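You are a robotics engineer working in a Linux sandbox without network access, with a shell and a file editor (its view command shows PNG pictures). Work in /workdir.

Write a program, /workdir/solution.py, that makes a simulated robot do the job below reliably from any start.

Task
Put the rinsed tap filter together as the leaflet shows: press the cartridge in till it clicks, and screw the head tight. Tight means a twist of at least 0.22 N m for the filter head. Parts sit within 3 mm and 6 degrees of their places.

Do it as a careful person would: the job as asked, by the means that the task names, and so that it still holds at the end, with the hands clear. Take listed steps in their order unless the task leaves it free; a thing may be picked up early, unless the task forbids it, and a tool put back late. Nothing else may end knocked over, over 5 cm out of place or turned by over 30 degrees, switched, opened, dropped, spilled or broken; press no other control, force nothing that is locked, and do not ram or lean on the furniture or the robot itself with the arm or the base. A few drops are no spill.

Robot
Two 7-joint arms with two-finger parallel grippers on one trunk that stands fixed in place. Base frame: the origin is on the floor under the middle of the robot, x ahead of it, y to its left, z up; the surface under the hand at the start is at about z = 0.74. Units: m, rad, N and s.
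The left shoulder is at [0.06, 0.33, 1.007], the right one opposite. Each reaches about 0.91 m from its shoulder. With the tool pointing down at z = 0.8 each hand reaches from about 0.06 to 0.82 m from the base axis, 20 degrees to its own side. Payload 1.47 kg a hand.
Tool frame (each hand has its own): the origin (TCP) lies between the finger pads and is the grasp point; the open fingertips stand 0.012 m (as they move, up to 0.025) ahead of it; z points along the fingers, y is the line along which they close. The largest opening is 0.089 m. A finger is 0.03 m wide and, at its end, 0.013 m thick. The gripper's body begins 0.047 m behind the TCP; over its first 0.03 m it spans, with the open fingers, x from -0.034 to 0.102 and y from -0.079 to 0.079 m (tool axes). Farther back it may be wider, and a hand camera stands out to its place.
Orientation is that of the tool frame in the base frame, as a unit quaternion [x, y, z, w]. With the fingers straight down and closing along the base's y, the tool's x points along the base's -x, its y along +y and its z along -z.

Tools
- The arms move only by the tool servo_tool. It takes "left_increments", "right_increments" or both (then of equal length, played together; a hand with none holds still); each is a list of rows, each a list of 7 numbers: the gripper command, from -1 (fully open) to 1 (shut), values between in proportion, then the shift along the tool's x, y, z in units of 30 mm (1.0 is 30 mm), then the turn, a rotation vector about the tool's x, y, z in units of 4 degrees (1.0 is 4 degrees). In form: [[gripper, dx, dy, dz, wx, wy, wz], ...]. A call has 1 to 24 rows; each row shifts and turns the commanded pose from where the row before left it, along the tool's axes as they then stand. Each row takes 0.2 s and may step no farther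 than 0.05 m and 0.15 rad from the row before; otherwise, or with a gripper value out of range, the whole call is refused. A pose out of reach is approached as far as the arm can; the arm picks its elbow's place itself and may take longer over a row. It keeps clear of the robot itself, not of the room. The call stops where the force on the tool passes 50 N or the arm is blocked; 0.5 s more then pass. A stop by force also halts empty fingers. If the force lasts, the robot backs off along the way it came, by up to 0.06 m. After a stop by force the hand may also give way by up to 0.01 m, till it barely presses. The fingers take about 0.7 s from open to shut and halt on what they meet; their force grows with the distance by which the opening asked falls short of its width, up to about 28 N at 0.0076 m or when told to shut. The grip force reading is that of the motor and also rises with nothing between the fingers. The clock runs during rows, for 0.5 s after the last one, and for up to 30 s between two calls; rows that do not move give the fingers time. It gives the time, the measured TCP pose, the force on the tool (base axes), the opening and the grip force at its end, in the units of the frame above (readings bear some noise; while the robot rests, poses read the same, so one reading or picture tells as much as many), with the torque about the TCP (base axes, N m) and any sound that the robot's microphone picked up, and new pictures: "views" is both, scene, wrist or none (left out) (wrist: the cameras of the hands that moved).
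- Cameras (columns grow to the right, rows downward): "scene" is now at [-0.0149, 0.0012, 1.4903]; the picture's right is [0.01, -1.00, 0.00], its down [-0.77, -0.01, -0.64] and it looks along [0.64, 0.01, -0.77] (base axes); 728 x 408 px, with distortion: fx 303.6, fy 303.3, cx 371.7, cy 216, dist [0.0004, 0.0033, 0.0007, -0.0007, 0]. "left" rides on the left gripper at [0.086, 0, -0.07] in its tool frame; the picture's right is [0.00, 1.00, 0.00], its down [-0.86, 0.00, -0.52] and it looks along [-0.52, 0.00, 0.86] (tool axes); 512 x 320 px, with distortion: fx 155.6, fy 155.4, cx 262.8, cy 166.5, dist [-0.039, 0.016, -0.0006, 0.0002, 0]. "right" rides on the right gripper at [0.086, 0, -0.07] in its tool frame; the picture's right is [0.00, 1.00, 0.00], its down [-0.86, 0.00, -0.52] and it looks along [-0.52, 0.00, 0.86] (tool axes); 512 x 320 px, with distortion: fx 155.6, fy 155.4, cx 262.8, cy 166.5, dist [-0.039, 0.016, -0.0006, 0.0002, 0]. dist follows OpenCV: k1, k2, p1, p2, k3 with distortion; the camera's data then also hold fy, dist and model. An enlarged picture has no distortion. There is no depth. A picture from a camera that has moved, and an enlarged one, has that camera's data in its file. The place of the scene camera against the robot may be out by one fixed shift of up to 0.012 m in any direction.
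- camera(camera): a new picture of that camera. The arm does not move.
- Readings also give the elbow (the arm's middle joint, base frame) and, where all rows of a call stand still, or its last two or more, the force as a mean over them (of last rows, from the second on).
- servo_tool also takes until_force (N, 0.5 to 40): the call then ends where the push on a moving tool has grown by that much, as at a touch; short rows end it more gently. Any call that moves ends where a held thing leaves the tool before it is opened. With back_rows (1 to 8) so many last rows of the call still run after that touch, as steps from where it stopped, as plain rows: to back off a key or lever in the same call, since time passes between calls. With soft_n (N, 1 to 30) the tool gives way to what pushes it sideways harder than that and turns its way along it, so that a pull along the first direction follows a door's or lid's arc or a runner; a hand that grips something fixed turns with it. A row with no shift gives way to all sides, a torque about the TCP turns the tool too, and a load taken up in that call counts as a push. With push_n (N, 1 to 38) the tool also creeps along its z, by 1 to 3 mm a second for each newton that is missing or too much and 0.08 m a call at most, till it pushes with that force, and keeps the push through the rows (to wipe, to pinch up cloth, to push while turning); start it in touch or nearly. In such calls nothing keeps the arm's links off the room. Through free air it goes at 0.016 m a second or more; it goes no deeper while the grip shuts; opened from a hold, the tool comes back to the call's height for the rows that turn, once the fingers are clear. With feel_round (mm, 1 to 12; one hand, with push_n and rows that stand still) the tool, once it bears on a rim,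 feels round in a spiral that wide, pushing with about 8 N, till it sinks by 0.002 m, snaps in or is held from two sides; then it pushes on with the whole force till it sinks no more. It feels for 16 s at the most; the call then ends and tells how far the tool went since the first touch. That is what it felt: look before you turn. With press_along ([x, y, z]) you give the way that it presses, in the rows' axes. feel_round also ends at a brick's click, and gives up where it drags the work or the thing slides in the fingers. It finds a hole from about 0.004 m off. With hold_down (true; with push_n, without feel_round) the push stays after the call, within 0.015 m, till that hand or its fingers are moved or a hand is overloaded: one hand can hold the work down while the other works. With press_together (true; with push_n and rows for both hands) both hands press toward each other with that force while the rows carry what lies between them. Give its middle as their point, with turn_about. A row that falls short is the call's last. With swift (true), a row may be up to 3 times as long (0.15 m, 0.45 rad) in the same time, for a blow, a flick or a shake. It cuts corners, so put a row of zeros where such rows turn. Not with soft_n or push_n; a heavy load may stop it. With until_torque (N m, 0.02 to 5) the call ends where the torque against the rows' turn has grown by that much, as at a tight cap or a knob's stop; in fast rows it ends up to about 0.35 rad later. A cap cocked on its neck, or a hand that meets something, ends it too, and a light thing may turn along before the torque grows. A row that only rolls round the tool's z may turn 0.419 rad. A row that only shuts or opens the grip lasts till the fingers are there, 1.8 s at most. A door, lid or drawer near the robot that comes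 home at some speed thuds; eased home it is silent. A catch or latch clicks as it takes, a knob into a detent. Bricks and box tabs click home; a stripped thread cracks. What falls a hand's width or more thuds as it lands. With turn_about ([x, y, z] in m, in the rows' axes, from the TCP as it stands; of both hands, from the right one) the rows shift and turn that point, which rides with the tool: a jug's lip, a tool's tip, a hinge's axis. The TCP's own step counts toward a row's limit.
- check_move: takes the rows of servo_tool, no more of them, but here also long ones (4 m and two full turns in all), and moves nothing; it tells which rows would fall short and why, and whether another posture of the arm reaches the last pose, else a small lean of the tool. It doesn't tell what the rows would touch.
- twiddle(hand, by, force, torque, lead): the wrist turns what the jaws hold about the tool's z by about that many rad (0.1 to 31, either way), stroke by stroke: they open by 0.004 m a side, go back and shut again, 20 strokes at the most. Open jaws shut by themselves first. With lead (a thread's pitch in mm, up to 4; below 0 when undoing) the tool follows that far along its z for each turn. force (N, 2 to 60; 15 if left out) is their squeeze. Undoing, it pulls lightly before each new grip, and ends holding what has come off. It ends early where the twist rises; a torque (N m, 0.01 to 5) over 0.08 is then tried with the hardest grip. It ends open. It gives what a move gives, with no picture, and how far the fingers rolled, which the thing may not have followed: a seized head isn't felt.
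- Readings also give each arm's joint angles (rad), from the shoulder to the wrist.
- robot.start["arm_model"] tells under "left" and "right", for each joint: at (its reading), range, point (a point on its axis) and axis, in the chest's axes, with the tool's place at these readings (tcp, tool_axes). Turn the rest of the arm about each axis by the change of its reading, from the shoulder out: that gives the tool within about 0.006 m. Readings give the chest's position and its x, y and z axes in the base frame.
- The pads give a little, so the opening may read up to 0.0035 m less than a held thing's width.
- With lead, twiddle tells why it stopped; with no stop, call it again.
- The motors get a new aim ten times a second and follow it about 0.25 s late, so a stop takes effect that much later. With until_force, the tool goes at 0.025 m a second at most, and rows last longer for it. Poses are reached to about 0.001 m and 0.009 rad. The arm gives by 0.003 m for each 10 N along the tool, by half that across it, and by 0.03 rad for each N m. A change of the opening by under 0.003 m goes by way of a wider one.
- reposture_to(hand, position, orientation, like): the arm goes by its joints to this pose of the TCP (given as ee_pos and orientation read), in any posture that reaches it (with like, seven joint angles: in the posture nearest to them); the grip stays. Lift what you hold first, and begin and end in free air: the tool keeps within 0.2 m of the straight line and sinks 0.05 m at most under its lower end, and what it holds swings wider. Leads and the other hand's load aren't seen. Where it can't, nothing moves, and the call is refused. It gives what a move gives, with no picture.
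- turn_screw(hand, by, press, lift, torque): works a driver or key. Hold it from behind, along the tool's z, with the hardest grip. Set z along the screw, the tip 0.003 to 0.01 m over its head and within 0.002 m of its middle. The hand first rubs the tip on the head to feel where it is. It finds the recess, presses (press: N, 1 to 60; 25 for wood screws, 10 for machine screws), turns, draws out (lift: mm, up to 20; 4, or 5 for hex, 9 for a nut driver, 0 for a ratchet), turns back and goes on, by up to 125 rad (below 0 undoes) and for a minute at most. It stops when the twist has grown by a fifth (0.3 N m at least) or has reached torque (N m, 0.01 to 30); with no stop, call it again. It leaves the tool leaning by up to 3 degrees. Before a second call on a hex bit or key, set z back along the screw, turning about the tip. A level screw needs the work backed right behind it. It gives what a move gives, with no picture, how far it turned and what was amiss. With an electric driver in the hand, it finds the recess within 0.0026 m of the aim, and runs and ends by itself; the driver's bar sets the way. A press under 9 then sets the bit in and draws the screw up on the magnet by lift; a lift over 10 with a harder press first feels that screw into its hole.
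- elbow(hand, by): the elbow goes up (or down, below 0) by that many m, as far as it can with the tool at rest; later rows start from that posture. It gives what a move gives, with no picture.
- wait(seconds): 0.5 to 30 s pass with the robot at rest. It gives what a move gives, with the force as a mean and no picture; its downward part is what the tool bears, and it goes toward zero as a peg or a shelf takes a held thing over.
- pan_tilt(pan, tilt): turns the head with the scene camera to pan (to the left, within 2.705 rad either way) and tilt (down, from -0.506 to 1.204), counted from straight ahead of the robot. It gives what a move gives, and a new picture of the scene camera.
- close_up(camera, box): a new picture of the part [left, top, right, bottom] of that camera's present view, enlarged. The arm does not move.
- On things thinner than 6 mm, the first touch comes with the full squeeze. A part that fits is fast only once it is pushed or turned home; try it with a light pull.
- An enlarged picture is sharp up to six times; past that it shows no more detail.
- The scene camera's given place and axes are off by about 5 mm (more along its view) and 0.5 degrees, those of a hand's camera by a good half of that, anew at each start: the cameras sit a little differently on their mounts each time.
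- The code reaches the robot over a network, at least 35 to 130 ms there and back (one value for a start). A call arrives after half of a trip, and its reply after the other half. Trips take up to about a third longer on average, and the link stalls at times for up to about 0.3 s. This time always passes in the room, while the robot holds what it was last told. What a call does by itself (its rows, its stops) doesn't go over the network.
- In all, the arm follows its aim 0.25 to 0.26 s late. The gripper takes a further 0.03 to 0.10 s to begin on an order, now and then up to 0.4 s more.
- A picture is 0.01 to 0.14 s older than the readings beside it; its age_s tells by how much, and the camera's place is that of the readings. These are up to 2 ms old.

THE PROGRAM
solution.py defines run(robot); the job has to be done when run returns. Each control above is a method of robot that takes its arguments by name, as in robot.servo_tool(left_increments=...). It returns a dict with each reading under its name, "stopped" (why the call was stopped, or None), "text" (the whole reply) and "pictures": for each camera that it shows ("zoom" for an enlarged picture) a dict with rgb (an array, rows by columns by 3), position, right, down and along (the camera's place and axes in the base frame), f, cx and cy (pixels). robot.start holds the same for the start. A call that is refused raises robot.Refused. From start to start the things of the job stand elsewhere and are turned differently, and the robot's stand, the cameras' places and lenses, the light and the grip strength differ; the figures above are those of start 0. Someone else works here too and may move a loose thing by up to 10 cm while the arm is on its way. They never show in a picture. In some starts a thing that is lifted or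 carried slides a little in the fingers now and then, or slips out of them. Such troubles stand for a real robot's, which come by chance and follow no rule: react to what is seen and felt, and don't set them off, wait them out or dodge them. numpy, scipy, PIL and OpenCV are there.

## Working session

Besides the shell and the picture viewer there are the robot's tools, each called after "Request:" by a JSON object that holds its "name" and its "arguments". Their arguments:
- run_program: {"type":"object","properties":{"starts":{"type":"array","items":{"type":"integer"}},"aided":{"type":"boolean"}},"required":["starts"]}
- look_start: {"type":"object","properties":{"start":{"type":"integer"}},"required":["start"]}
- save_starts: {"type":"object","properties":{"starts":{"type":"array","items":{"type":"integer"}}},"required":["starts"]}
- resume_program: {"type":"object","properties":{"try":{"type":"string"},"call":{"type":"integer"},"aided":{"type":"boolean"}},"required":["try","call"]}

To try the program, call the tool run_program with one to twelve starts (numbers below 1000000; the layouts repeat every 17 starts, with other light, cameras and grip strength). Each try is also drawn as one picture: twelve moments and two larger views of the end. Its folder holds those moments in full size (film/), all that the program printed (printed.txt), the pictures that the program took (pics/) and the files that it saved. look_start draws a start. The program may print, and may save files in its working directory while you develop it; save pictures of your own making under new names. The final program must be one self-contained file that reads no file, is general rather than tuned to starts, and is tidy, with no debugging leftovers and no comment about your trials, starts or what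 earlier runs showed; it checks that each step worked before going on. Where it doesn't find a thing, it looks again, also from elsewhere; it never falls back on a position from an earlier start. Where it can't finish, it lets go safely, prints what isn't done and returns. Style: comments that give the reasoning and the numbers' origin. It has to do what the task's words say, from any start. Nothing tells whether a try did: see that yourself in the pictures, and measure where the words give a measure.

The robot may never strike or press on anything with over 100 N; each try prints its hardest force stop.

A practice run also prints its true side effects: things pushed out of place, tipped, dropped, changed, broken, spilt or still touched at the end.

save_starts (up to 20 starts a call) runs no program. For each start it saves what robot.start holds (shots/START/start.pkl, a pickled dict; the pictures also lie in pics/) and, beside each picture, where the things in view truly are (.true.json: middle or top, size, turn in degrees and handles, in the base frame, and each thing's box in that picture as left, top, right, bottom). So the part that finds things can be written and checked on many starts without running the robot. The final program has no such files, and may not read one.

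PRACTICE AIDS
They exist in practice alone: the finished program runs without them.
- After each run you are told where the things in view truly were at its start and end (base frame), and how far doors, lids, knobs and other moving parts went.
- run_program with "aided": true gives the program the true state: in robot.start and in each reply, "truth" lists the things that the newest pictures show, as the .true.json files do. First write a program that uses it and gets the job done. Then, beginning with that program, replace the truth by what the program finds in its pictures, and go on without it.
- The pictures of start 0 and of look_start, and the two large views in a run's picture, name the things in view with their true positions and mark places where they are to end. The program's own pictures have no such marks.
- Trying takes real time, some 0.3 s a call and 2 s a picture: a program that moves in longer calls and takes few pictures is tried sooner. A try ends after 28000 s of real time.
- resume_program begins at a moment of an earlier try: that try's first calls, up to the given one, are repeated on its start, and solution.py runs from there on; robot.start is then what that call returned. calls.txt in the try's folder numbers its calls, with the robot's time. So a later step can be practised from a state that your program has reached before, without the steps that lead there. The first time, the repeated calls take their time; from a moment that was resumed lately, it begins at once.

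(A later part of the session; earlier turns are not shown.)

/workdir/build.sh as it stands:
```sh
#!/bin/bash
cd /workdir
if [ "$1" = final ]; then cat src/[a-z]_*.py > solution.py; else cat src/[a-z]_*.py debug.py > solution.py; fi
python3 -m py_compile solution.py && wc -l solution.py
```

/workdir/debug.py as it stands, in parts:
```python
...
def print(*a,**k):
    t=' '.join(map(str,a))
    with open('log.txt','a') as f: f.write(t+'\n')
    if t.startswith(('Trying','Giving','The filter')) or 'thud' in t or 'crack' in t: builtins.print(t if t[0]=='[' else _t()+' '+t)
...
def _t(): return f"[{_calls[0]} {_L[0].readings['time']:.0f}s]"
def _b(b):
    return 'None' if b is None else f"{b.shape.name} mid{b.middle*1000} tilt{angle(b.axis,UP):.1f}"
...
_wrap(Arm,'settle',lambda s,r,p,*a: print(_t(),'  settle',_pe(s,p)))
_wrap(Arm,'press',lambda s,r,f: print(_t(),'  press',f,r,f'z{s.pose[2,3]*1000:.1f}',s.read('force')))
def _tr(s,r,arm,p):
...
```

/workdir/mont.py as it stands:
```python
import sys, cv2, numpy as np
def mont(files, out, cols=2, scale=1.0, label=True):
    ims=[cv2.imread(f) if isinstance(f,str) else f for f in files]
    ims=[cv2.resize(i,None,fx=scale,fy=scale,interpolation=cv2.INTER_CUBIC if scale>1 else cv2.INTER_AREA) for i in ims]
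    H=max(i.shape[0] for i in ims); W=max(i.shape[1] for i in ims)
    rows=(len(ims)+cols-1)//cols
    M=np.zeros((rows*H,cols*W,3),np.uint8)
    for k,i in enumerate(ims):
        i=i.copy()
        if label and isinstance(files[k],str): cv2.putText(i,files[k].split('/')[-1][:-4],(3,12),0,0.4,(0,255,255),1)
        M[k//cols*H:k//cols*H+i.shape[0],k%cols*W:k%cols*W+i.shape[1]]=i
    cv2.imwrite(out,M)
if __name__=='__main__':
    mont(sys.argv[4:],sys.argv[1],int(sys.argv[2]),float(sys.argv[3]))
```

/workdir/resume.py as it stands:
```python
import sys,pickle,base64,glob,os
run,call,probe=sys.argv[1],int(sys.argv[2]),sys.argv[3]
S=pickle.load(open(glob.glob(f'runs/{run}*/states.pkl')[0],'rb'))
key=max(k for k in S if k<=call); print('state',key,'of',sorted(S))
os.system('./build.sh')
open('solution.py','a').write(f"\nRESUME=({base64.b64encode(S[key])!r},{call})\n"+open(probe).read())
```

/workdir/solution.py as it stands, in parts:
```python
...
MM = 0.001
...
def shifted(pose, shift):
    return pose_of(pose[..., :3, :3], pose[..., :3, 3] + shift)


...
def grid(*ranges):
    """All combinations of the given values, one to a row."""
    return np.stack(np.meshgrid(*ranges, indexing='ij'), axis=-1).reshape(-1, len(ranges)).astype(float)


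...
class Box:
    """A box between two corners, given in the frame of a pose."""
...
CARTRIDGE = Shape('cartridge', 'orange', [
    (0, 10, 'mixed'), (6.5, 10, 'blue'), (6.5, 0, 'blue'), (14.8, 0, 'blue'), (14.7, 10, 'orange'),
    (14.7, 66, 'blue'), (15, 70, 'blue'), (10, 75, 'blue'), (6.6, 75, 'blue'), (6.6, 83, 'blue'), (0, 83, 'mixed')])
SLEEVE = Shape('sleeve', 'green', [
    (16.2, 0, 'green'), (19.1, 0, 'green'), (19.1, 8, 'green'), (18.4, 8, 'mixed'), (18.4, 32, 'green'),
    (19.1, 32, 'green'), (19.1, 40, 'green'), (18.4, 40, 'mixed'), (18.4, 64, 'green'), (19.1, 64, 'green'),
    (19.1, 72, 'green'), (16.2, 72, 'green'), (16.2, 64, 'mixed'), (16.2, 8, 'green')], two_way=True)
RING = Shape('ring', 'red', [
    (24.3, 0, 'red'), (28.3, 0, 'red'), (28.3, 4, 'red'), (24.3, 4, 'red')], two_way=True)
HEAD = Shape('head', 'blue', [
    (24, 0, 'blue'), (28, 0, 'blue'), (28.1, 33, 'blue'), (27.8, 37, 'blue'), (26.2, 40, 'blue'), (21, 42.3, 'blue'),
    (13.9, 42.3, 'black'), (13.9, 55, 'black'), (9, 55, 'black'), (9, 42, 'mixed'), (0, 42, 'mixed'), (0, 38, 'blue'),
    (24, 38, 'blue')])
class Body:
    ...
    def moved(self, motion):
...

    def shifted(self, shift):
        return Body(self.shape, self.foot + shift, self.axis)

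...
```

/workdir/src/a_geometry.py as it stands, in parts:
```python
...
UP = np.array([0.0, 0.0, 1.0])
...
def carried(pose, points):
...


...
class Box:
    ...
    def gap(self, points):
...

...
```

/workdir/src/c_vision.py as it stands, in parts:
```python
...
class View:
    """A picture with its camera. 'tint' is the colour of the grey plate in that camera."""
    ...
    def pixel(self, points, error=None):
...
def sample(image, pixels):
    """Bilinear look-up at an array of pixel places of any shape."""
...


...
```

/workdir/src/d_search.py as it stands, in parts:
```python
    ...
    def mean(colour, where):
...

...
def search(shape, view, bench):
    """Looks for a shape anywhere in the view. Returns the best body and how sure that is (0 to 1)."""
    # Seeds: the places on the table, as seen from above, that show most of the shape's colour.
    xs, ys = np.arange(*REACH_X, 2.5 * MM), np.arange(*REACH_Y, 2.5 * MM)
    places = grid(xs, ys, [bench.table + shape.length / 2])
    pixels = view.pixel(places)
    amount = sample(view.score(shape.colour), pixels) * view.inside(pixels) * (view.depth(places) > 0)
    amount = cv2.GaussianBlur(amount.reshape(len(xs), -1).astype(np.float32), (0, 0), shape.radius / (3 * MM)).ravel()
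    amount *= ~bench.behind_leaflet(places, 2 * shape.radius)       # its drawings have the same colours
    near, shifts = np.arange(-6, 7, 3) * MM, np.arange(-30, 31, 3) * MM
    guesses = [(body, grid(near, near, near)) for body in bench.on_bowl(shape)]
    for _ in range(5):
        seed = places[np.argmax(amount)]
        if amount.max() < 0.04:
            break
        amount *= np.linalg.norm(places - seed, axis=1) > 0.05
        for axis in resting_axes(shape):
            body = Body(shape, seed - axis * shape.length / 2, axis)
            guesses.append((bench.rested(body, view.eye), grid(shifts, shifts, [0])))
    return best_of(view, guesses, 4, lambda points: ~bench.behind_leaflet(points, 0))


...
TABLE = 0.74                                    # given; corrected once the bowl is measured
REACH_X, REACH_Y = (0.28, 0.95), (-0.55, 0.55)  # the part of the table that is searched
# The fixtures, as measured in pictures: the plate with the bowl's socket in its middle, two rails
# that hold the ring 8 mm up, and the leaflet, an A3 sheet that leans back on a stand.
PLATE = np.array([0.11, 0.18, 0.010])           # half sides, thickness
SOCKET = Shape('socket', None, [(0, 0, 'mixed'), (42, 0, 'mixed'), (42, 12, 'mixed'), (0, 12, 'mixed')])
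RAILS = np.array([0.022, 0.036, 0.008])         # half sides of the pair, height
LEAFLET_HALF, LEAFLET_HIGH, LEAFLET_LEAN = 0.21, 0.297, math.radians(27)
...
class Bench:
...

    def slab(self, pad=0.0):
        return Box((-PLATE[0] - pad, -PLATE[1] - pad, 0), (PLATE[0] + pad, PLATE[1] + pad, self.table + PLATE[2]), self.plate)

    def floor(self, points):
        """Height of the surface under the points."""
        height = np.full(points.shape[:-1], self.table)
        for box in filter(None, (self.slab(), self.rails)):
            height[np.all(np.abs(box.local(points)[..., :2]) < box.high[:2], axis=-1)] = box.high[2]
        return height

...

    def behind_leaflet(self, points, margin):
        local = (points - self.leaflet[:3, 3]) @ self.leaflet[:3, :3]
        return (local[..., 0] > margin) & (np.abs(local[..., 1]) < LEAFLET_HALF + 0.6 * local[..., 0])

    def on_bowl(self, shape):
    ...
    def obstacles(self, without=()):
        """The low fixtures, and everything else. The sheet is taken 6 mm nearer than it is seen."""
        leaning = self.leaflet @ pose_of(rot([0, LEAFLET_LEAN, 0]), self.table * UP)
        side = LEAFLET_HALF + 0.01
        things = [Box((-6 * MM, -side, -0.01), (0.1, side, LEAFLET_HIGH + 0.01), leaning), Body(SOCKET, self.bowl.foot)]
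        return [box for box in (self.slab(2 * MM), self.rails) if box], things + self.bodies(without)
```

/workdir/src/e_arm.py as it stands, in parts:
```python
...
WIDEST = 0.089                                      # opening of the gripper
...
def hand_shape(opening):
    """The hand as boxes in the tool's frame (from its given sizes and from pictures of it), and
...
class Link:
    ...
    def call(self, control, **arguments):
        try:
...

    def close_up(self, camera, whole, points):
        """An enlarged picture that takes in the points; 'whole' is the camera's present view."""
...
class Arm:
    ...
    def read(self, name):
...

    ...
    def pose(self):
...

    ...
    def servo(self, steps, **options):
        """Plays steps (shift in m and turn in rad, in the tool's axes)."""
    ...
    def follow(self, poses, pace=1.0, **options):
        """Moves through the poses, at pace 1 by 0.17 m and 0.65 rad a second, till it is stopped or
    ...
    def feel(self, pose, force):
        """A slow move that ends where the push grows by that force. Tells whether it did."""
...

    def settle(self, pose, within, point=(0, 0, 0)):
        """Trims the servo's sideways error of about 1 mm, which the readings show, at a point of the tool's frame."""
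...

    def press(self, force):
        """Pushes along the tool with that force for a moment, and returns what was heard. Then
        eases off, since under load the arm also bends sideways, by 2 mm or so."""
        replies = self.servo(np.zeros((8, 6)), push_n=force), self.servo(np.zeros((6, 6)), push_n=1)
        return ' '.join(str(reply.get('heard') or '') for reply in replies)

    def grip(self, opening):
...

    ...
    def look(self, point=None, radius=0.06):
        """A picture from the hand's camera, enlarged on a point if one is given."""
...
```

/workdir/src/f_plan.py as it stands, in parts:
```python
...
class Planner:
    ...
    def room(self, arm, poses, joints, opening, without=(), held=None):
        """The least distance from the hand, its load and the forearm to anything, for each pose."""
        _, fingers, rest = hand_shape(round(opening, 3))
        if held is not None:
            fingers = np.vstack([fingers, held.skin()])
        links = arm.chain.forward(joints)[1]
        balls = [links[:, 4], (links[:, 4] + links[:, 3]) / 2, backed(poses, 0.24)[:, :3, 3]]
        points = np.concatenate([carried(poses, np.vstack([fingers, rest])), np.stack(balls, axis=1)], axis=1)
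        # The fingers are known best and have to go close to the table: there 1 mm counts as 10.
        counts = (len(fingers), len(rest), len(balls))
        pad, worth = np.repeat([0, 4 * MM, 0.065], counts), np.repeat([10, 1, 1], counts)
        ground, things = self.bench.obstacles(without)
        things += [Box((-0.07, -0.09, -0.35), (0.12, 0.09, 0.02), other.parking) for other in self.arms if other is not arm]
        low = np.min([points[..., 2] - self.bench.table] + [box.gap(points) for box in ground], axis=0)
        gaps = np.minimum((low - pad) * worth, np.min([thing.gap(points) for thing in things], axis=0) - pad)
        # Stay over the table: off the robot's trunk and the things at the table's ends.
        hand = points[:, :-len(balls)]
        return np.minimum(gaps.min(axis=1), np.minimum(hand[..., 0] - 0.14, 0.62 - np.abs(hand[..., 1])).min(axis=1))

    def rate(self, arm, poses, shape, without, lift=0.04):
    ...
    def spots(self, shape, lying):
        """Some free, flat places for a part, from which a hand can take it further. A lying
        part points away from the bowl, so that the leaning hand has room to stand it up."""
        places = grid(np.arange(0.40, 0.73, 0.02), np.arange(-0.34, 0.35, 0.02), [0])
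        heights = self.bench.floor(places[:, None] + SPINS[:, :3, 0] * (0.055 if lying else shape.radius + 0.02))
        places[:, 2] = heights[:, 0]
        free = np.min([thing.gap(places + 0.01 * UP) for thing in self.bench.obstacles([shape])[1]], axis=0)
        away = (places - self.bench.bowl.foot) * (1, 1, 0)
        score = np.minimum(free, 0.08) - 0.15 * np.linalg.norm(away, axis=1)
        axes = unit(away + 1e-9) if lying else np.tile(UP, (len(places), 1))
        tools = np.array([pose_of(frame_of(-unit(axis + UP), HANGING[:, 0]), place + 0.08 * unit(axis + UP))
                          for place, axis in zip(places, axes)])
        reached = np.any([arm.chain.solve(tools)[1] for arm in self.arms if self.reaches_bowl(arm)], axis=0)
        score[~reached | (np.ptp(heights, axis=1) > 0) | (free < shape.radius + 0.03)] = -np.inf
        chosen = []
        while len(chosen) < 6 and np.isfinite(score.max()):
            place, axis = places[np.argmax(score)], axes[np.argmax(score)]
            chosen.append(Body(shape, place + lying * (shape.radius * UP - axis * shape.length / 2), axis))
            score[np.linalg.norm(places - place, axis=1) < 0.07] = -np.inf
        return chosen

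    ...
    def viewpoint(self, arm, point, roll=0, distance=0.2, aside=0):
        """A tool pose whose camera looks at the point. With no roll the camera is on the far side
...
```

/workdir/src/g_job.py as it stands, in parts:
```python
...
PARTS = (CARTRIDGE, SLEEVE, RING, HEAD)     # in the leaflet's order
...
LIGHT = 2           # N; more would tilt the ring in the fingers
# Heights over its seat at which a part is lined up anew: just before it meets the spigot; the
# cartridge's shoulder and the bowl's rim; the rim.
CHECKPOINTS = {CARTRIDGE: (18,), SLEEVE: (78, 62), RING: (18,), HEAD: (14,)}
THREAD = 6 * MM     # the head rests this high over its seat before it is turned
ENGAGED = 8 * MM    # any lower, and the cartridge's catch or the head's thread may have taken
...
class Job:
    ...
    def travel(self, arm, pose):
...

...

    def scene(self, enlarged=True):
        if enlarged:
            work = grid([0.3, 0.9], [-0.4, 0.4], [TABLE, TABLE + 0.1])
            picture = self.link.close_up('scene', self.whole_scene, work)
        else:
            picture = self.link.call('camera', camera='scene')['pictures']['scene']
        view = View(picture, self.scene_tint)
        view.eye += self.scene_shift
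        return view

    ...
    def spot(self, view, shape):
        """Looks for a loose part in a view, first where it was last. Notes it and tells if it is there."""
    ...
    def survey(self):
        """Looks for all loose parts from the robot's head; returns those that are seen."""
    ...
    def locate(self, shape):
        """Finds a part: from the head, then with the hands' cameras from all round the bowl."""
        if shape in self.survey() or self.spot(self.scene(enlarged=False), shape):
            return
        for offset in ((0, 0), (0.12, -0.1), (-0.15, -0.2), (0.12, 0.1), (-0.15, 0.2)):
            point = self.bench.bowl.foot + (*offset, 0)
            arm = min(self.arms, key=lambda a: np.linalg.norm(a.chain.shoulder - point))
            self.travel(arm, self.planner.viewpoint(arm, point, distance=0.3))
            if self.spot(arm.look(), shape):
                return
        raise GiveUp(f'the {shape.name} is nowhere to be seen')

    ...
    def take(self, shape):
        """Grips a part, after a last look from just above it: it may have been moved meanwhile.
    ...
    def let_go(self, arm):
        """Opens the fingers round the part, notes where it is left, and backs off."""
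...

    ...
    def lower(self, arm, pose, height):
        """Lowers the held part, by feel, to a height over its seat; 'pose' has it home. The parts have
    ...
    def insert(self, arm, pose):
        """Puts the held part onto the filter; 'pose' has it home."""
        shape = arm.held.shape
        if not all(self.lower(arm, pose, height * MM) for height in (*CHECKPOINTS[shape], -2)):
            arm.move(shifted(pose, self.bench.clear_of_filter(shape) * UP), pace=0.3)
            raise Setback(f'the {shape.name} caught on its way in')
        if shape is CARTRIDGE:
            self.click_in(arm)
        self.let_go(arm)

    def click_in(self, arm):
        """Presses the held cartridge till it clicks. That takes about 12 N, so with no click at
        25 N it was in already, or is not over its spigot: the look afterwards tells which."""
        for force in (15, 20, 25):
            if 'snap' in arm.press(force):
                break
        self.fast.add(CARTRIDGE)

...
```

View /tmp/m.png

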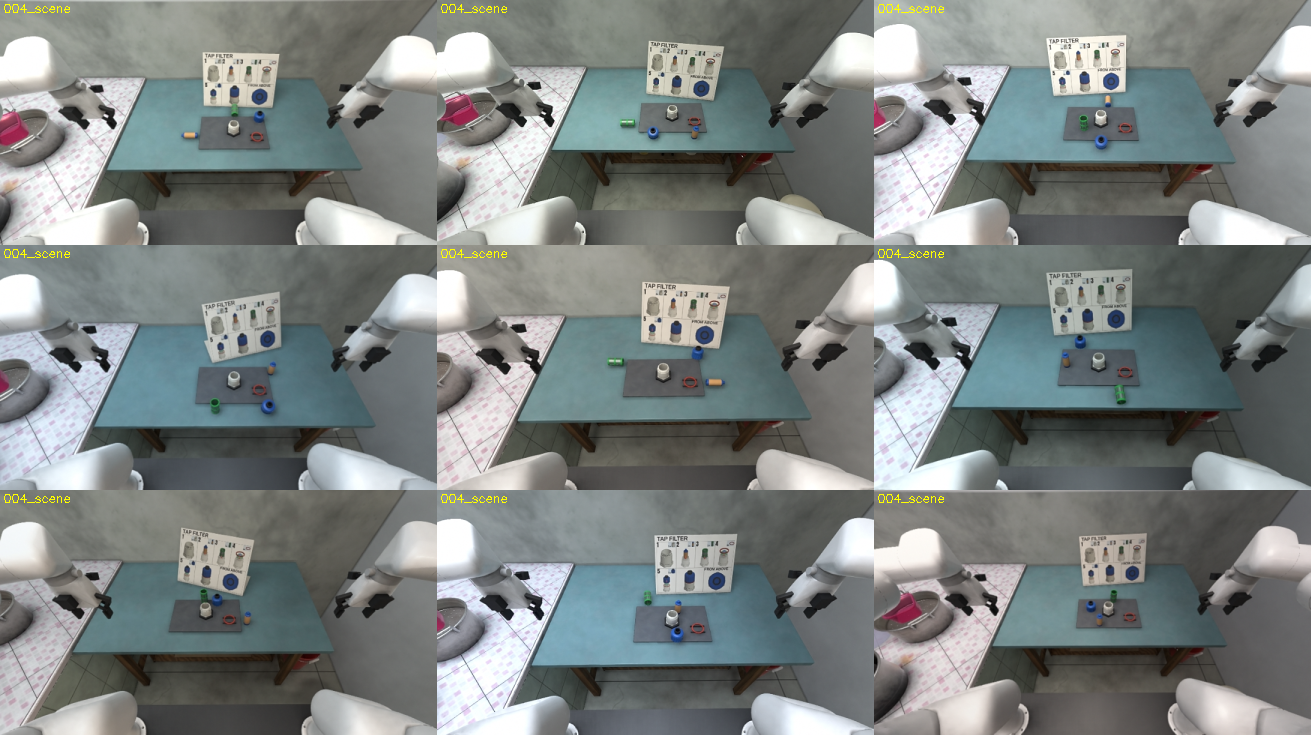

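```bash
cd /workdir && cat > /tmp/t.py <<'E'
exec(open('/workdir/dev.py').read())
import json,re
from PIL import Image
def load(p):
    j=json.load(open(p+'.json')); j['rgb']=np.array(Image.open(p+'.png').convert('RGB')); return j
for d in sorted(glob.glob('/workdir/runs/03[23]_start*')):
    L=open(d+'/log.txt').read(); b=np.array(re.search(r'bench \S+ bowl mid\[(.*?)\]',L).group(1).split(),float)/1000
    v=View(load(d+'/pics/004_scene'))
    def edge(p0,dirn):
        t=np.arange(-0.08,0.08,0.002); P=p0+t[:,None]*dirn
        c=np.log(np.mean([sample(v.rgb,v.pixel(P+o*np.cross(dirn,UP))) for o in (-0.02,0,0.02)],axis=0)+8); g=np.linalg.norm(np.diff(c,axis=0),axis=1); return t[np.argmax(g)]*1000
    b[2]=0.74
    print(d[-8:],b,[round(x) for x in (edge(b+(-0.21,0.45,0),np.array([-1.,0,0])),edge(b+(-0.21,-0.45,0),np.array([-1.,0,0])),edge(b+(-0.12,0.6,0),np.array([0,1.,0])),edge(b+(-0.12,-0.6,0),np.array([0,-1.,0])))])
E
python3 /tmp/t.py; python3 mont.py /tmp/m.png 2 1.2 runs/033_start112/pics/135_left.png runs/033_start112/pics/139_left.png
```

```text
_start10 [0.55 0.1  0.74] [4, 14, 0, -6]
_start11 [ 0.62 -0.06  0.74] [14, 22, 6, 12]
_start12 [0.61 0.03 0.74] [2, 22, 2, -2]
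_start13 [ 0.56 -0.    0.74] [0, 16, 30, -8]
_start14 [ 0.61 -0.    0.74] [22, 22, 40, 4]
_start15 [ 0.56 -0.11  0.74] [8, 6, 24, 4]
_start16 [ 0.66 -0.06  0.74] [6, 26, 34, 4]
2_start9 [ 0.56 -0.05  0.74] [6, 16, 38, -4]
start102 [ 0.56 -0.06  0.74] [12, 74, 26, 8]
start103 [ 0.67 -0.07  0.74] [8, 24, 8, 6]
start104 [ 0.62 -0.02  0.74] [6, 26, 6, 4]
start105 [0.55 0.04 0.74] [0, 16, -4, -6]
start106 [ 0.51 -0.05  0.74] [8, 54, 26, 8]
start107 [ 0.56 -0.01  0.74] [12, 74, -2, 14]
start108 [ 0.62 -0.01  0.74] [4, 28, 10, 0]
start109 [ 0.57 -0.07  0.74] [10, 20, 40, 10]
start110 [0.61 0.09 0.74] [8, 16, 2, 4]
start111 [ 0.55 -0.06  0.74] [20, 74, 28, 0]
start112 [0.57 0.09 0.74] [4, 18, 0, 0]
start113 [ 0.62 -0.07  0.74] [10, 22, 20, 8]
```

View /tmp/m.png

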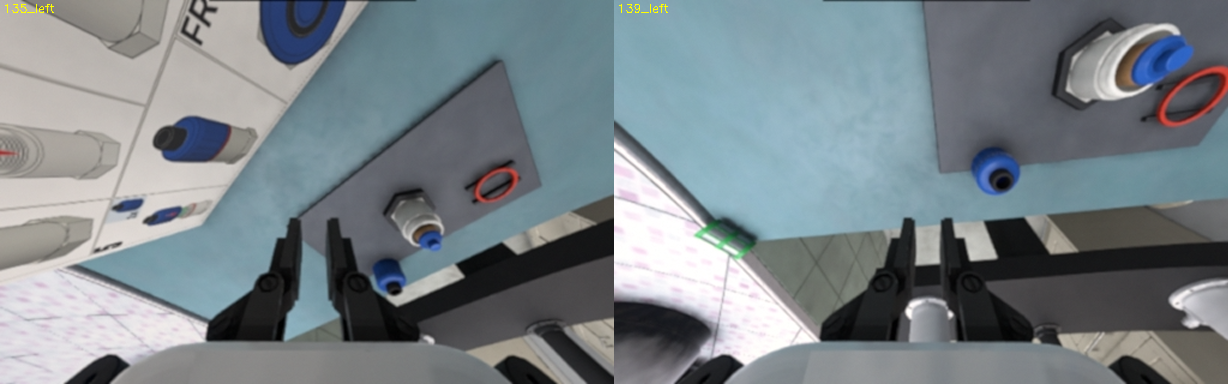

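```bash
cd /workdir && python3 - <<'E'
def sub(p,*pairs):
    s=open(p).read()
    for a,b in zip(pairs[::2],pairs[1::2]):
        assert s.count(a)==1,(p,a,s.count(a)); s=s.replace(a,b)
    open(p,'w').write(s)
sub('src/d_search.py',
"    amount *= ~bench.behind_leaflet(places, 2 * shape.radius)       # its drawings have the same colours\n",
"    amount *= bench.is_open(places, 2 * shape.radius)\n",
"lambda points: ~bench.behind_leaflet(points, 0))","lambda points: bench.is_open(points, 0))",
"REACH_X, REACH_Y = (0.28, 0.95), (-0.55, 0.55)  # the part of the table that is searched\n",
"REACH_X, REACH_Y = (0.25, 0.95), (-0.8, 0.8)    # what the hands can get to\n",
"RAILS = np.array(","""TABLE_FRONT, TABLE_HALF = 0.205, 0.6            # from the plate's middle to the table's edges
COUNTER = 0.02                                  # a counter at the left end is this much higher
RAILS = np.array(""",
'''    def floor(self, points):
        """Height of the surface under the points."""
        height = np.full(points.shape[:-1], self.table)
        for box in filter(None, (self.slab(), self.rails)):
''','''    def ledges(self, pad=0.0):
        """The low fixtures: the plate, the counter and the rails."""
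        plate = Box(-(PLATE + pad) * (1, 1, 0), (*PLATE[:2] + pad, self.table + PLATE[2]), self.plate)
        counter = Box((-1, TABLE_HALF - pad, 0), (1, 1, self.table + COUNTER), self.plate)
        return [box for box in (plate, counter, self.rails) if box]

    def inset(self, points):
        """How far the points are inside the table's front and ends."""
        local = (points - self.plate[:3, 3]) @ self.plate[:3, :3]
        return local[..., 0] + TABLE_FRONT, TABLE_HALF - np.abs(local[..., 1])

    def floor(self, points):
        """Height of the surface under the points."""
        height = np.full(points.shape[:-1], self.table)
        for box in self.ledges():
''',
'''    def slab(self, pad=0.0):
        return Box((-PLATE[0] - pad, -PLATE[1] - pad, 0), (PLATE[0] + pad, PLATE[1] + pad, self.table + PLATE[2]), self.plate)

''','',
'''    def behind_leaflet(self, points, margin):
        local = (points - self.leaflet[:3, 3]) @ self.leaflet[:3, :3]
        return (local[..., 0] > margin) & (np.abs(local[..., 1]) < LEAFLET_HALF + 0.6 * local[..., 0])
''','''    def is_open(self, points, margin):
        """Whether a part could lie there: over the table, and not behind the leaflet, whose
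        drawings have the parts' colours."""
        local = (points - self.leaflet[:3, 3]) @ self.leaflet[:3, :3]
        hidden = (local[..., 0] > margin) & (np.abs(local[..., 1]) < LEAFLET_HALF + 0.6 * local[..., 0])
        return ~hidden & (np.minimum(*self.inset(points)) > -0.02 - margin)
''',
"return [box for box in (self.slab(2 * MM), self.rails) if box], things","return self.ledges(2 * MM), things")
sub('src/f_plan.py',
'''        # Stay over the table: off the robot's trunk and the things at the table's ends.
        hand = points[:, :-len(balls)]
        return np.minimum(gaps.min(axis=1), np.minimum(hand[..., 0] - 0.14, 0.62 - np.abs(hand[..., 1])).min(axis=1))
''','''        # Stay off the robot's trunk, and off the things that stand beyond the table's ends.
        hand = points[:, :-len(balls)]
        bounds = np.minimum(hand[..., 0] - 0.14, self.bench.inset(hand)[1] + 0.13)
        return np.minimum(gaps.min(axis=1), bounds.min(axis=1))
''',
"        away = (places - self.bench.bowl.foot)","        free = np.minimum(free, self.bench.inset(places)[0])\n        away = (places - self.bench.bowl.foot)")
sub('src/e_arm.py',
'''    def press(self, force):
        """Pushes along the tool with that force for a moment, and returns what was heard. Then
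        eases off, since under load the arm also bends sideways, by 2 mm or so."""
        replies = self.servo(np.zeros((8, 6)), push_n=force), self.servo(np.zeros((6, 6)), push_n=1)
''','''    def press(self, force, **options):
        """Pushes along the tool with that force for a moment, and returns what was heard. Then
        eases off, since under load the arm also bends sideways, by 2 mm or so."""
        replies = self.servo(np.zeros((8, 6)), push_n=force, **options), self.servo(np.zeros((6, 6)), push_n=1)
''')
sub('src/g_job.py',
"RING: (18,), HEAD: (14,)}","RING: (18,), HEAD: (15,)}",
'''    def scene(self, enlarged=True):
        if enlarged:
            work = grid([0.3, 0.9], [-0.4, 0.4], [TABLE, TABLE + 0.1])
            picture = self.link.close_up('scene', self.whole_scene, work)
        else:
            picture = self.link.call('camera', camera='scene')['pictures']['scene']
        view = View(picture, self.scene_tint)
''','''    def scene(self, left=0.0):
        """An enlarged view of the table from the robot's head, 0.8 m wide and that far to the left."""
        region = grid([0.3, 0.9], [left - 0.4, left + 0.4], [TABLE, TABLE + 0.1])
        view = View(self.link.close_up('scene', self.whole_scene, region), self.scene_tint)
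''',
'''        """Finds a part: from the head, then with the hands' cameras from all round the bowl."""
        if shape in self.survey() or self.spot(self.scene(enlarged=False), shape):
            return
        for offset in ((0, 0), (0.12, -0.1), (-0.15, -0.2), (0.12, 0.1), (-0.15, 0.2)):
            point = self.bench.bowl.foot + (*offset, 0)
            arm = min(self.arms, key=lambda a: np.linalg.norm(a.chain.shoulder - point))
            self.travel(arm, self.planner.viewpoint(arm, point, distance=0.3))
            if self.spot(arm.look(), shape):
                return
''','''        """Finds a part: from the head, also toward the table's ends, where it may have rolled; then
        with the hands' cameras, round the bowl and where the parked arms hide the table."""
        if shape in self.survey() or any(self.spot(self.scene(left), shape) for left in (0.4, -0.4)):
            return
        for offset in ((0, 0), (0.12, -0.1), (-0.1, -0.2), (0, -0.45), (0.12, 0.1), (-0.1, 0.2), (0, 0.45)):
            point = self.bench.bowl.foot + (*offset, 0)
            arm = min(self.arms, key=lambda a: np.linalg.norm(a.chain.shoulder - point))
            with contextlib.suppress(Setback):
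                arm.grip(WIDEST)
                self.travel(arm, self.planner.viewpoint(arm, point, distance=0.25))
                if self.spot(arm.look(), shape):
                    return
''',
'''        if not all(self.lower(arm, pose, height * MM) for height in (*CHECKPOINTS[shape], -2)):
''','''        if not all(self.lower(arm, pose, height * MM) for height in CHECKPOINTS[shape]):
''',
'''            self.click_in(arm)
        self.let_go(arm)

    def click_in''','''            self.click_in(arm)
        if shape is HEAD:
            # The thread may hold it from the first millimetre, so it is not raised once it has
            # touched. If it is on the rim, it feels its way round till it sinks.
            arm.settle(shifted(pose, CHECKPOINTS[HEAD][-1] * MM * UP), 0.35 * MM, arm.held.foot)
            arm.feel(pose, LIGHT)
            arm.press(8, feel_round=3, press_along=(-UP @ arm.pose[:3, :3]).tolist())
        self.let_go(arm)

    def click_in''',
'''# Heights over its seat at which a part is lined up anew: just before it meets the spigot; the
# cartridge's shoulder and the bowl's rim; the rim.
CHECKPOINTS = {CARTRIDGE: (18,), SLEEVE: (78, 62), RING: (18,), HEAD: (15,)}
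''','''# The stages of a part's way down, in mm over its seat. Each ends 4 or 5 mm short of the next edge
# that it could land on: the spigot (cartridge), the cartridge's shoulder (sleeve), the bowl's rim.
CHECKPOINTS = {CARTRIDGE: (18, -2), SLEEVE: (78, 62, -2), RING: (18, -2), HEAD: (15,)}
''')
sub('debug.py',"lambda s,r,f: print(_t(),'  press'","lambda s,r,f,**k: print(_t(),'  press'")
open('drops.py','w').write('''
# ---- test harness: lets parts go in mid-carry
_budget={s:DROPS for s in PARTS}; _travel=Job.travel; _rng=[]
def _tv(self,arm,pose):
    if arm.held is not None and _budget[arm.held.shape]>0:
        if not _rng: _rng.append(np.random.default_rng(int(abs(arm.mount_error).sum()*1e7)))
        _budget[arm.held.shape]-=1
        route=self.planner.route(arm,pose); k=int(_rng[0].integers(0,len(route)))
        if k: arm.follow(route[:k])
        print(_t(),'DROP',arm.held.shape.name,_b(arm.held.moved(arm.pose)),k,len(route))
        arm.asked=arm.opening+0.012
        arm.follow(route[k:k+4])
    _travel(self,arm,pose)
Job.travel=_tv
''')
E
./build.sh; echo "DROPS=1" >> solution.py; cat drops.py >> solution.py; grep -n "slab\|behind_leaflet" src/*.py
```

```text
1607 solution.py
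```

Request:
{"name": "run_program", "arguments": {"starts": [114,115,116,117,118,119,120,121], "aided": true}}

```text
start 114: the program ran to its end; ended at 548 s after 282 calls; force stops 0; side effects: none; picture: runs/036_start114/film.png
truly, at the start (base frame, m): mesh sleeve middle [0.447, 0.092, 0.759], turned -93.0 degrees; sealing ring middle [0.56, -0.08, 0.76], turned -90.0 degrees; filter cartridge middle [0.711, 0.049, 0.791], turned -140.0 degrees; filter head middle [0.574, 0.202, 0.778], turned 81.0 degrees; filter bowl middle [0.605, 0.04, 0.782], turned -90.0 degrees; steel plate middle [0.605, 0.04, 0.751], turned -90.0 degrees
truly, at the end (base frame, m): mesh sleeve middle [0.605, 0.04, 0.792], turned -37.0 degrees; sealing ring middle [0.569, -0.023, 0.756], turned 24.0 degrees; filter cartridge middle [0.605, 0.04, 0.798], turned -149.0 degrees; filter head middle [0.574, 0.202, 0.778], turned 81.0 degrees
[53 115s] Trying again: the cartridge slipped out of the fingers.
[97 190s] Trying again: the fingers met something on their way down.
[109 219s] Trying again: the fingers met something on their way down.
[121 250s] Trying again: the fingers met something on their way down.
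[133 279s] Trying again: the fingers met something on their way down.
[145 310s] Trying again: the fingers met something on their way down.
[157 340s] Trying again: the fingers met something on their way down.
[169 370s] Trying again: the fingers met something on their way down.
[191 412s] Trying again: the sleeve slipped out of the fingers.
[264 530s] Trying again: the ring slipped out of the fingers.
[268 536s] Trying again: there is no way to take the ring where it is.
[269 536s] Trying again: there is no way to take the ring where it is.
[270 536s] Trying again: there is no way to take the ring where it is.
[271 536s] Trying again: there is no way to take the ring where it is.
[272 536s] Trying again: there is no way to take the ring where it is.
[273 536s] Trying again: there is no way to take the ring where it is.
[274 536s] Trying again: there is no way to take the ring where it is.
[275 536s] Trying again: there is no way to take the ring where it is.
[276 536s] Trying again: there is no way to take the ring where it is.
[277 536s] Trying again: there is no way to take the ring where it is.
[278 536s] Trying again: there is no way to take the ring where it is.
[279 536s] Trying again: there is no way to take the ring where it is.
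[280 536s] Trying again: there is no way to take the ring where it is.
[281 536s] Trying again: there is no way to take the ring where it is.
[282 536s] Trying again: there is no way to take the ring where it is.
[282 536s] Giving up: the ring would not go on. Not fitted: ring, head.

start 115: the program ran to its end; ended at 507 s after 244 calls; force stops 0; side effects: none; picture: runs/036_start115/film.png
truly, at the start (base frame, m): mesh sleeve middle [0.495, 0.23, 0.759], turned 178.0 degrees; sealing ring middle [0.51, -0.13, 0.76], turned -90.0 degrees; filter cartridge middle [0.642, -0.043, 0.791], turned -84.0 degrees; filter head middle [0.448, 0.039, 0.778], turned 31.0 degrees; filter bowl middle [0.555, -0.01, 0.782], turned -90.0 degrees; steel plate middle [0.555, -0.01, 0.751], turned -90.0 degrees
truly, at the end (base frame, m): mesh sleeve middle [0.504, 0.199, 0.764], turned 132.0 degrees; sealing ring middle [0.51, -0.13, 0.76], turned -90.0 degrees; filter cartridge middle [0.554, -0.013, 0.798], turned -88.0 degrees; filter head middle [0.448, 0.039, 0.778], turned 31.0 degrees
[53 111s] Trying again: the cartridge slipped out of the fingers.
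[90 183s] Trying again: the sleeve slipped out of the fingers.
[100 205s] Trying again: the fingers met something on their way down.
[110 226s] Trying again: the fingers met something on their way down.
[120 247s] Trying again: the fingers met something on their way down.
[130 268s] Trying again: the fingers met something on their way down.
[140 289s] Trying again: the fingers met something on their way down.
[150 310s] Trying again: the fingers met something on their way down.
[160 332s] Trying again: the fingers met something on their way down.
[170 354s] Trying again: the fingers met something on their way down.
[180 374s] Trying again: the fingers met something on their way down.
[191 396s] Trying again: the fingers met something on their way down.
[201 417s] Trying again: the fingers met something on their way down.
[211 438s] Trying again: the fingers met something on their way down.
[221 459s] Trying again: the fingers met something on their way down.
[231 479s] Trying again: the fingers met something on their way down.
[241 500s] Trying again: the fingers met something on their way down.
[243 503s] Giving up: the sleeve would not go on. Not fitted: sleeve, ring, head.

start 116: the program ran to its end; ended at 508 s after 245 calls; force stops 0; side effects: none; picture: runs/036_start116/film.png
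truly, at the start (base frame, m): mesh sleeve middle [0.689, 0.096, 0.786], turned -115.0 degrees; sealing ring middle [0.56, -0.13, 0.76], turned -90.0 degrees; filter cartridge middle [0.733, -0.02, 0.781], turned 160.0 degrees; filter head middle [0.675, -0.178, 0.778], turned -77.0 degrees; filter bowl middle [0.605, -0.01, 0.782], turned -90.0 degrees; steel plate middle [0.605, -0.01, 0.751], turned -90.0 degrees
truly, at the end (base frame, m): mesh sleeve middle [0.689, 0.096, 0.786], turned -115.0 degrees; sealing ring middle [0.56, -0.13, 0.76], turned -90.0 degrees; filter cartridge middle [0.778, -0.034, 0.755], turned 91.0 degrees; filter head middle [0.675, -0.178, 0.778], turned -77.0 degrees
[58 114s] Trying again: the cartridge slipped out of the fingers.
[74 152s] Trying again: the fingers met something on their way down.
[86 177s] Trying again: the fingers met something on their way down.
[98 202s] Trying again: the fingers met something on their way down.
[110 226s] Trying again: the fingers met something on their way down.
[122 251s] Trying again: the fingers met something on their way down.
[134 276s] Trying again: the fingers met something on their way down.
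[146 301s] Trying again: the fingers met something on their way down.
[158 325s] Trying again: the fingers met something on their way down.
[170 351s] Trying again: the fingers met something on their way down.
[182 376s] Trying again: the fingers met something on their way down.
[194 401s] Trying again: the fingers met something on their way down.
[206 425s] Trying again: the fingers met something on their way down.
[218 451s] Trying again: the fingers met something on their way down.
[230 475s] Trying again: the fingers met something on their way down.
[241 499s] Trying again: the fingers met something on their way down.
[243 501s] Giving up: the cartridge would not go on. Not fitted: cartridge, sleeve, ring, head.

start 117: the program ran to its end; ended at 367 s after 218 calls; force stops 0; side effects: none; picture: runs/036_start117/film.png
truly, at the start (base frame, m): mesh sleeve middle [0.384, -0.158, 0.759], turned -88.0 degrees; sealing ring middle [0.51, -0.23, 0.76], turned -90.0 degrees; filter cartridge middle [0.663, -0.024, 0.791], turned -60.0 degrees; filter head middle [0.558, 0.017, 0.778], turned -56.0 degrees; filter bowl middle [0.555, -0.11, 0.782], turned -90.0 degrees; steel plate middle [0.555, -0.11, 0.751], turned -90.0 degrees
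truly, at the end (base frame, m): mesh sleeve middle [0.555, -0.111, 0.792], turned 36.0 degrees; sealing ring middle [0.548, -0.112, 0.819], turned -81.0 degrees; filter cartridge middle [0.555, -0.111, 0.798], turned -69.0 degrees; filter head middle [0.558, 0.017, 0.778], turned -56.0 degrees; filter bowl middle [0.555, -0.111, 0.782], turned -90.0 degrees
[53 108s] Trying again: the cartridge slipped out of the fingers.
[104 193s] Trying again: the sleeve slipped out of the fingers.
[114 218s] Trying again: the fingers met something on their way down.
[124 238s] Trying again: the fingers met something on their way down.
[200 350s] Trying again: the ring slipped out of the fingers.
[204 356s] Trying again: there is no way to take the ring where it is.
[205 356s] Trying again: there is no way to take the ring where it is.
[206 356s] Trying again: there is no way to take the ring where it is.
[207 356s] Trying again: there is no way to take the ring where it is.
[208 356s] Trying again: there is no way to take the ring where it is.
[209 356s] Trying again: there is no way to take the ring where it is.
[210 356s] Trying again: there is no way to take the ring where it is.
[211 356s] Trying again: there is no way to take the ring where it is.
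[212 356s] Trying again: there is no way to take the ring where it is.
[213 356s] Trying again: there is no way to take the ring where it is.
[214 356s] Trying again: there is no way to take the ring where it is.
[215 356s] Trying again: there is no way to take the ring where it is.
[216 356s] Trying again: there is no way to take the ring where it is.
[217 356s] Trying again: there is no way to take the ring where it is.
[218 356s] Trying again: there is no way to take the ring where it is.
[218 356s] Giving up: the ring would not go on. Not fitted: ring, head.

start 118: the program ran to its end; ended at 137 s after 70 calls; force stops 0; side effects: none; picture: runs/036_start118/film.png
truly, at the start (base frame, m): mesh sleeve middle [0.571, 0.183, 0.759], turned 1.0 degrees; sealing ring middle [0.61, -0.18, 0.76], turned -90.0 degrees; filter cartridge middle [0.67, 0.007, 0.791], turned 81.0 degrees; filter head middle [0.806, -0.052, 0.768], turned 46.0 degrees; filter bowl middle [0.655, -0.06, 0.782], turned -90.0 degrees; steel plate middle [0.655, -0.06, 0.751], turned -90.0 degrees
truly, at the end (base frame, m): mesh sleeve middle [0.571, 0.183, 0.759], turned 1.0 degrees; sealing ring middle [0.61, -0.18, 0.76], turned -90.0 degrees; filter cartridge middle [0.898, -0.142, 0.755], turned 178.0 degrees; filter head middle [0.806, -0.052, 0.768], turned 46.0 degrees
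[54 115s]    !! servo_tool heard: thud
[54 115s] Trying again: the cartridge slipped out of the fingers.
[56 119s] Trying again: there is no way to take the cartridge where it is.
[57 119s] Trying again: there is no way to take the cartridge where it is.
[58 119s] Trying again: there is no way to take the cartridge where it is.
[59 119s] Trying again: there is no way to take the cartridge where it is.
[60 119s] Trying again: there is no way to take the cartridge where it is.
[61 119s] Trying again: there is no way to take the cartridge where it is.
[62 119s] Trying again: there is no way to take the cartridge where it is.
[63 119s] Trying again: there is no way to take the cartridge where it is.
[64 119s] Trying again: there is no way to take the cartridge where it is.
[65 119s] Trying again: there is no way to take the cartridge where it is.
[66 119s] Trying again: there is no way to take the cartridge where it is.
[67 119s] Trying again: there is no way to take the cartridge where it is.
[68 119s] Trying again: there is no way to take the cartridge where it is.
[69 119s] Trying again: there is no way to take the cartridge where it is.
[70 119s] Trying again: there is no way to take the cartridge where it is.
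[70 119s] Giving up: the cartridge would not go on. Not fitted: cartridge, sleeve, ring, head.

start 119: the program ran to its end; ended at 704 s after 381 calls; force stops 0; side effects: none; picture: runs/036_start119/film.png
truly, at the start (base frame, m): mesh sleeve middle [0.702, -0.074, 0.759], turned -92.0 degrees; sealing ring middle [0.51, -0.18, 0.76], turned -90.0 degrees; filter cartridge middle [0.526, 0.173, 0.755], turned -1.0 degrees; filter head middle [0.642, -0.208, 0.778], turned 6.0 degrees; filter bowl middle [0.555, -0.06, 0.782], turned -90.0 degrees; steel plate middle [0.555, -0.06, 0.751], turned -90.0 degrees
truly, at the end (base frame, m): mesh sleeve middle [0.555, -0.061, 0.792], turned -104.0 degrees; sealing ring middle [0.556, -0.06, 0.802], turned -72.0 degrees; filter cartridge middle [0.555, -0.06, 0.798], turned -95.0 degrees; filter head middle [0.555, -0.06, 0.832], turned -3.0 degrees
[54 109s] Trying again: the cartridge slipped out of the fingers.
[125 234s] Trying again: the sleeve slipped out of the fingers.
[136 258s] Trying again: the fingers met something on their way down.
[148 284s] Trying again: the fingers met something on their way down.
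[227 398s] Trying again: the sleeve caught on its way in.
[264 449s] Trying again: the ring slipped out of the fingers.
[316 520s] Trying again: the head slipped out of the fingers.
[328 540s] Trying again: the head slipped out of the fingers.
[380 698s] The filter is together, with the cartridge pressed home and the head tight.

start 120: the program ran to its end; ended at 511 s after 236 calls; force stops 0; side effects: none; picture: runs/036_start120/film.png
truly, at the start (base frame, m): mesh sleeve middle [0.599, 0.181, 0.759], turned -179.0 degrees; sealing ring middle [0.61, -0.18, 0.76], turned -90.0 degrees; filter cartridge middle [0.519, -0.17, 0.781], turned 2.0 degrees; filter head middle [0.524, 0.041, 0.774], turned 141.0 degrees; filter bowl middle [0.655, -0.06, 0.782], turned -90.0 degrees; steel plate middle [0.655, -0.06, 0.751], turned -90.0 degrees
truly, at the end (base frame, m): mesh sleeve middle [0.599, 0.181, 0.759], turned -179.0 degrees; sealing ring middle [0.61, -0.18, 0.76], turned -90.0 degrees; filter cartridge middle [0.586, -0.112, 0.765], turned -56.0 degrees; filter head middle [0.524, 0.041, 0.774], turned 141.0 degrees
[55 106s] Trying again: the cartridge slipped out of the fingers.
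[64 131s] Trying again: the fingers met something on their way down.
[76 157s] Trying again: the fingers met something on their way down.
[88 183s] Trying again: the fingers met something on their way down.
[100 209s] Trying again: the fingers met something on their way down.
[112 236s] Trying again: the fingers met something on their way down.
[124 262s] Trying again: the fingers met something on their way down.
[136 288s] Trying again: the fingers met something on their way down.
[148 314s] Trying again: the fingers met something on their way down.
[160 341s] Trying again: the fingers met something on their way down.
[172 367s] Trying again: the fingers met something on their way down.
[184 394s] Trying again: the fingers met something on their way down.
[196 420s] Trying again: the fingers met something on their way down.
[208 447s] Trying again: the fingers met something on their way down.
[220 474s] Trying again: the fingers met something on their way down.
[232 501s] Trying again: the fingers met something on their way down.
[234 503s] Giving up: the cartridge would not go on. Not fitted: cartridge, sleeve, ring, head.

start 121: the program ran to its end; ended at 763 s after 411 calls; force stops 0; side effects: filter head on the floor; picture: runs/036_start121/film.png
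truly, at the start (base frame, m): mesh sleeve middle [0.567, 0.072, 0.786], turned 73.0 degrees; sealing ring middle [0.56, -0.13, 0.76], turned -90.0 degrees; filter cartridge middle [0.76, -0.051, 0.755], turned -91.0 degrees; filter head middle [0.469, -0.011, 0.773], turned 66.0 degrees; filter bowl middle [0.605, -0.01, 0.782], turned -90.0 degrees; steel plate middle [0.605, -0.01, 0.751], turned -90.0 degrees
truly, at the end (base frame, m): mesh sleeve middle [0.605, -0.011, 0.792], turned 148.0 degrees; sealing ring middle [0.604, -0.011, 0.802], turned -84.0 degrees; filter cartridge middle [0.605, -0.011, 0.798], turned -103.0 degrees
[62 120s] Trying again: the cartridge slipped out of the fingers.
[79 159s] Trying again: the fingers met something on their way down.
[241 466s] Trying again: the sleeve slipped out of the fingers.
[313 585s] Trying again: the ring slipped out of the fingers.
[376 684s]    !! servo_tool heard: thud
[376 684s] Trying again: the head slipped out of the fingers.
[409 757s] Giving up: the head is nowhere to be seen. Not fitted: head.
```

```bash
cd /workdir && for d in runs/033_start{102,107,110}; do grep -e took -e DELIVER -e "left the tool" -e slipped -e " spot " $d/log.txt | grep -B3 -A1 slipped | cut -c1-120 | grep -v -e "^--" -e "spot ring" -e "spot head" -e Trying; echo; done; for s in 115 116 120; do grep -v -e "spot ring" -e "spot head" runs/036_start$s/log.txt | grep -B5 "met something" | head -6 | cut -c1-170; done
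```

```text
[76 154s] took cartridge 30.200000000000003 28.1
[81 162s] spot cartridge True [0.86] cartridge mid[557.8 166.5 780.4] tilt1.1  ERR[-1.2  4.5 -0.6] truetilt 0
[146 273s] took sleeve 37.6 27.5
[147 274s] DELIVER stand right [394.3  30.1 792.6] lean 60 q[ 1.2  0.8  0.   1.6 -0.8  1.6  2.6]
[148 277s]    !! servo_tool stopped in row 10 (right hand): the held thing left the tool; the commanded pose is now the 
[152 283s] spot sleeve True [0.06, 0.86, 0.88, 0.86, 0.88] sleeve mid[ 452.1 -268.4  763.2] tilt81.2  ERR[-0.9 -3.4 -1.8

[77 164s] took cartridge 29.6 27.6
[78 165s] DELIVER fit right [554.9 -10.8 841.5] lean 0 q[ 0.6  0.5  0.   1.7  0.   0.9 -0. ]
[79 167s]    !! servo_tool stopped in row 8 (right hand): the held thing left the tool; the commanded pose is now the me
[81 171s] spot cartridge True [0.0, 0.84, 0.72, 0.84, 0.72] cartridge mid[ 407.2 -190.7  756. ] tilt88.3  ERR[ 0.2 -4.7 

[55 128s] took cartridge 29.8 27.6
[56 129s] DELIVER fit right [603.9  88.8 841.5] lean 0 q[ 0.7  0.9  0.   1.  -0.   1.2 -0.1]
[57 130s]    !! servo_tool stopped in row 2 (right hand): the held thing left the tool; the commanded pose is now the me
[61 136s] spot cartridge False [-0.04, 0.26, 0.28, 0.21, 0.19] cartridge mid[ 552.6 -119.9  780. ] tilt0.1  ERR[-21.4  4
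[75 171s] took cartridge 29.5 27.7
[76 172s] DELIVER stand right [471.1 -92.2 801.9] lean 60 q[ 0.2  0.7  0.   1.7  0.8  1.5 -2.6]
[77 176s]    !! servo_tool stopped in row 12 (right hand): the held thing left the tool; the commanded pose is now the m
[81 182s] spot cartridge False [-0.05, 0.29, 0.26, 0.2, 0.19] cartridge mid[ 573.2 -167.8  753.4] tilt90.0  ERR[ -3.8 -3

Trying again: the sleeve slipped out of the fingers.
[94 188s] spot sleeve True [0.26, 0.92, 0.92, 0.91, 0.91] sleeve mid[498.2 194.7 774.1] tilt99.4  ERR[-6.8 -4.3 10.1] truetilt 99
[94 188s] GRASP sleeve left [495.6 175.6 787.2] lean 38 q[ 0.6  0.5  0.   1.9 -0.6  1.2  2.1]
[98 200s] examine left [0.93] sleeve mid[504.2 199.8 763.5] tilt99.2  ERR[-0.8  0.8 -0.5] truetilt 99 | from bowl [-59.  175.   14.2]
[100 205s]   feel True z785.2 miss[ 0.7 -2.6  6.3] rot[-0.2 -0.   0.3] F[0.  0.1 0.8]
Trying again: the fingers met something on their way down.
[62 120s] GRASP cartridge right [756.7 -36.3 780. ] lean 31 q[0.4 0.9 0.  1.4 0.2 0.3 0.3]
[66 133s] examine right [0.93, 0.71] cartridge mid[776.8 -33.3 755.7] tilt90.2  ERR[-1.2  0.7  0.7] truetilt 90 | from bowl [130.6 -25.1  -1. ]
[66 133s] GRASP cartridge left [769.2 -30.1 768.3] lean 33 q[ 0.5  1.1  0.   1.2 -0.1  0.3  0.7]
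[72 148s] examine left [0.95, 0.72] cartridge mid[777.4 -35.2 754.2] tilt90.1  ERR[-0.6 -1.2 -0.8] truetilt 90 | from bowl [131.1 -25.   -0.7]
[74 152s]   feel True z775.1 miss[-3.3  2.3  5.7] rot[-0.1 -0.  -0.1] F[-0.3  0.8  1.9]
Trying again: the fingers met something on their way down.
[57 111s] spot cartridge True [0.0, 0.8, 0.64, 0.79, 0.62] cartridge mid[ 586.7 -113.1  765.3] tilt90.1  ERR[ 0.7 -1.1  0.3] truetilt 90
[57 111s] spot sleeve True [0.85] sleeve mid[587.2 174.9 770.6] tilt88.0  ERR[-11.8  -6.1  11.6] truetilt 90
[57 111s] GRASP cartridge left [ 568.2 -121.4  777.8] lean 33 q[ 0.8  0.8  0.   1.6 -0.9  0.6 -1. ]
[62 127s] examine left [0.91, 0.76] cartridge mid[ 585.8 -111.2  764.3] tilt90.1  ERR[-0.2  0.8 -0.7] truetilt 90 | from bowl [-34.5 -28.3   9. ]
[64 131s]   feel True z784.9 miss[-3.3 -1.1  5.6] rot[-0.   0.2 -0.1] F[0.  0.9 0. ]
Trying again: the fingers met something on their way down.
```

```bash
cd /workdir && cat > /tmp/p.py <<'E'
def probe(job):
    ap=Job.approach
    def approach(self,arm,grasp):
        try: ap(self,arm,grasp)
        except Setback:
            P=carried(arm.pose,hand_shape(arm.opening)[1]); Q=carried(arm.pose,hand_shape(arm.opening)[2])
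            body=self.bench.parts[SH]
            builtins.print('open',arm.opening,'axes\n',arm.pose[:3,:3]*100,'low',P[np.argmin(P[:,2])]*1000,Q[np.argmin(Q[:,2])]*1000,'part gap',body.gap(P).min()*1000,body.gap(Q).min()*1000,'moment',arm.read('moment')*100)
            h=body.moved(np.linalg.inv(arm.pose)); builtins.print(h.foot*1000,h.axis*100)
            arm.look(); self.link.call('close_up',camera='scene',box=[200,100,480,257])
            raise
    Job.approach=approach
    try: job.take(SH)
    except Setback as e: builtins.print(e)
SH=SLEEVE
E
python3 resume.py 036_start115 94 /tmp/p.py | tail -c 300
```

```text
1607 solution.py
state 94 of [39, 42, 50, 51, 53, 61, 71, 77, 79, 87, 88, 92, 94, 102, 104, 112, 114, 122, 124, 132, 134, 142, 144, 152, 154, 162, 164, 172, 174, 182, 185, 193, 195, 203, 205, 213, 215, 223, 225, 233, 235]
```

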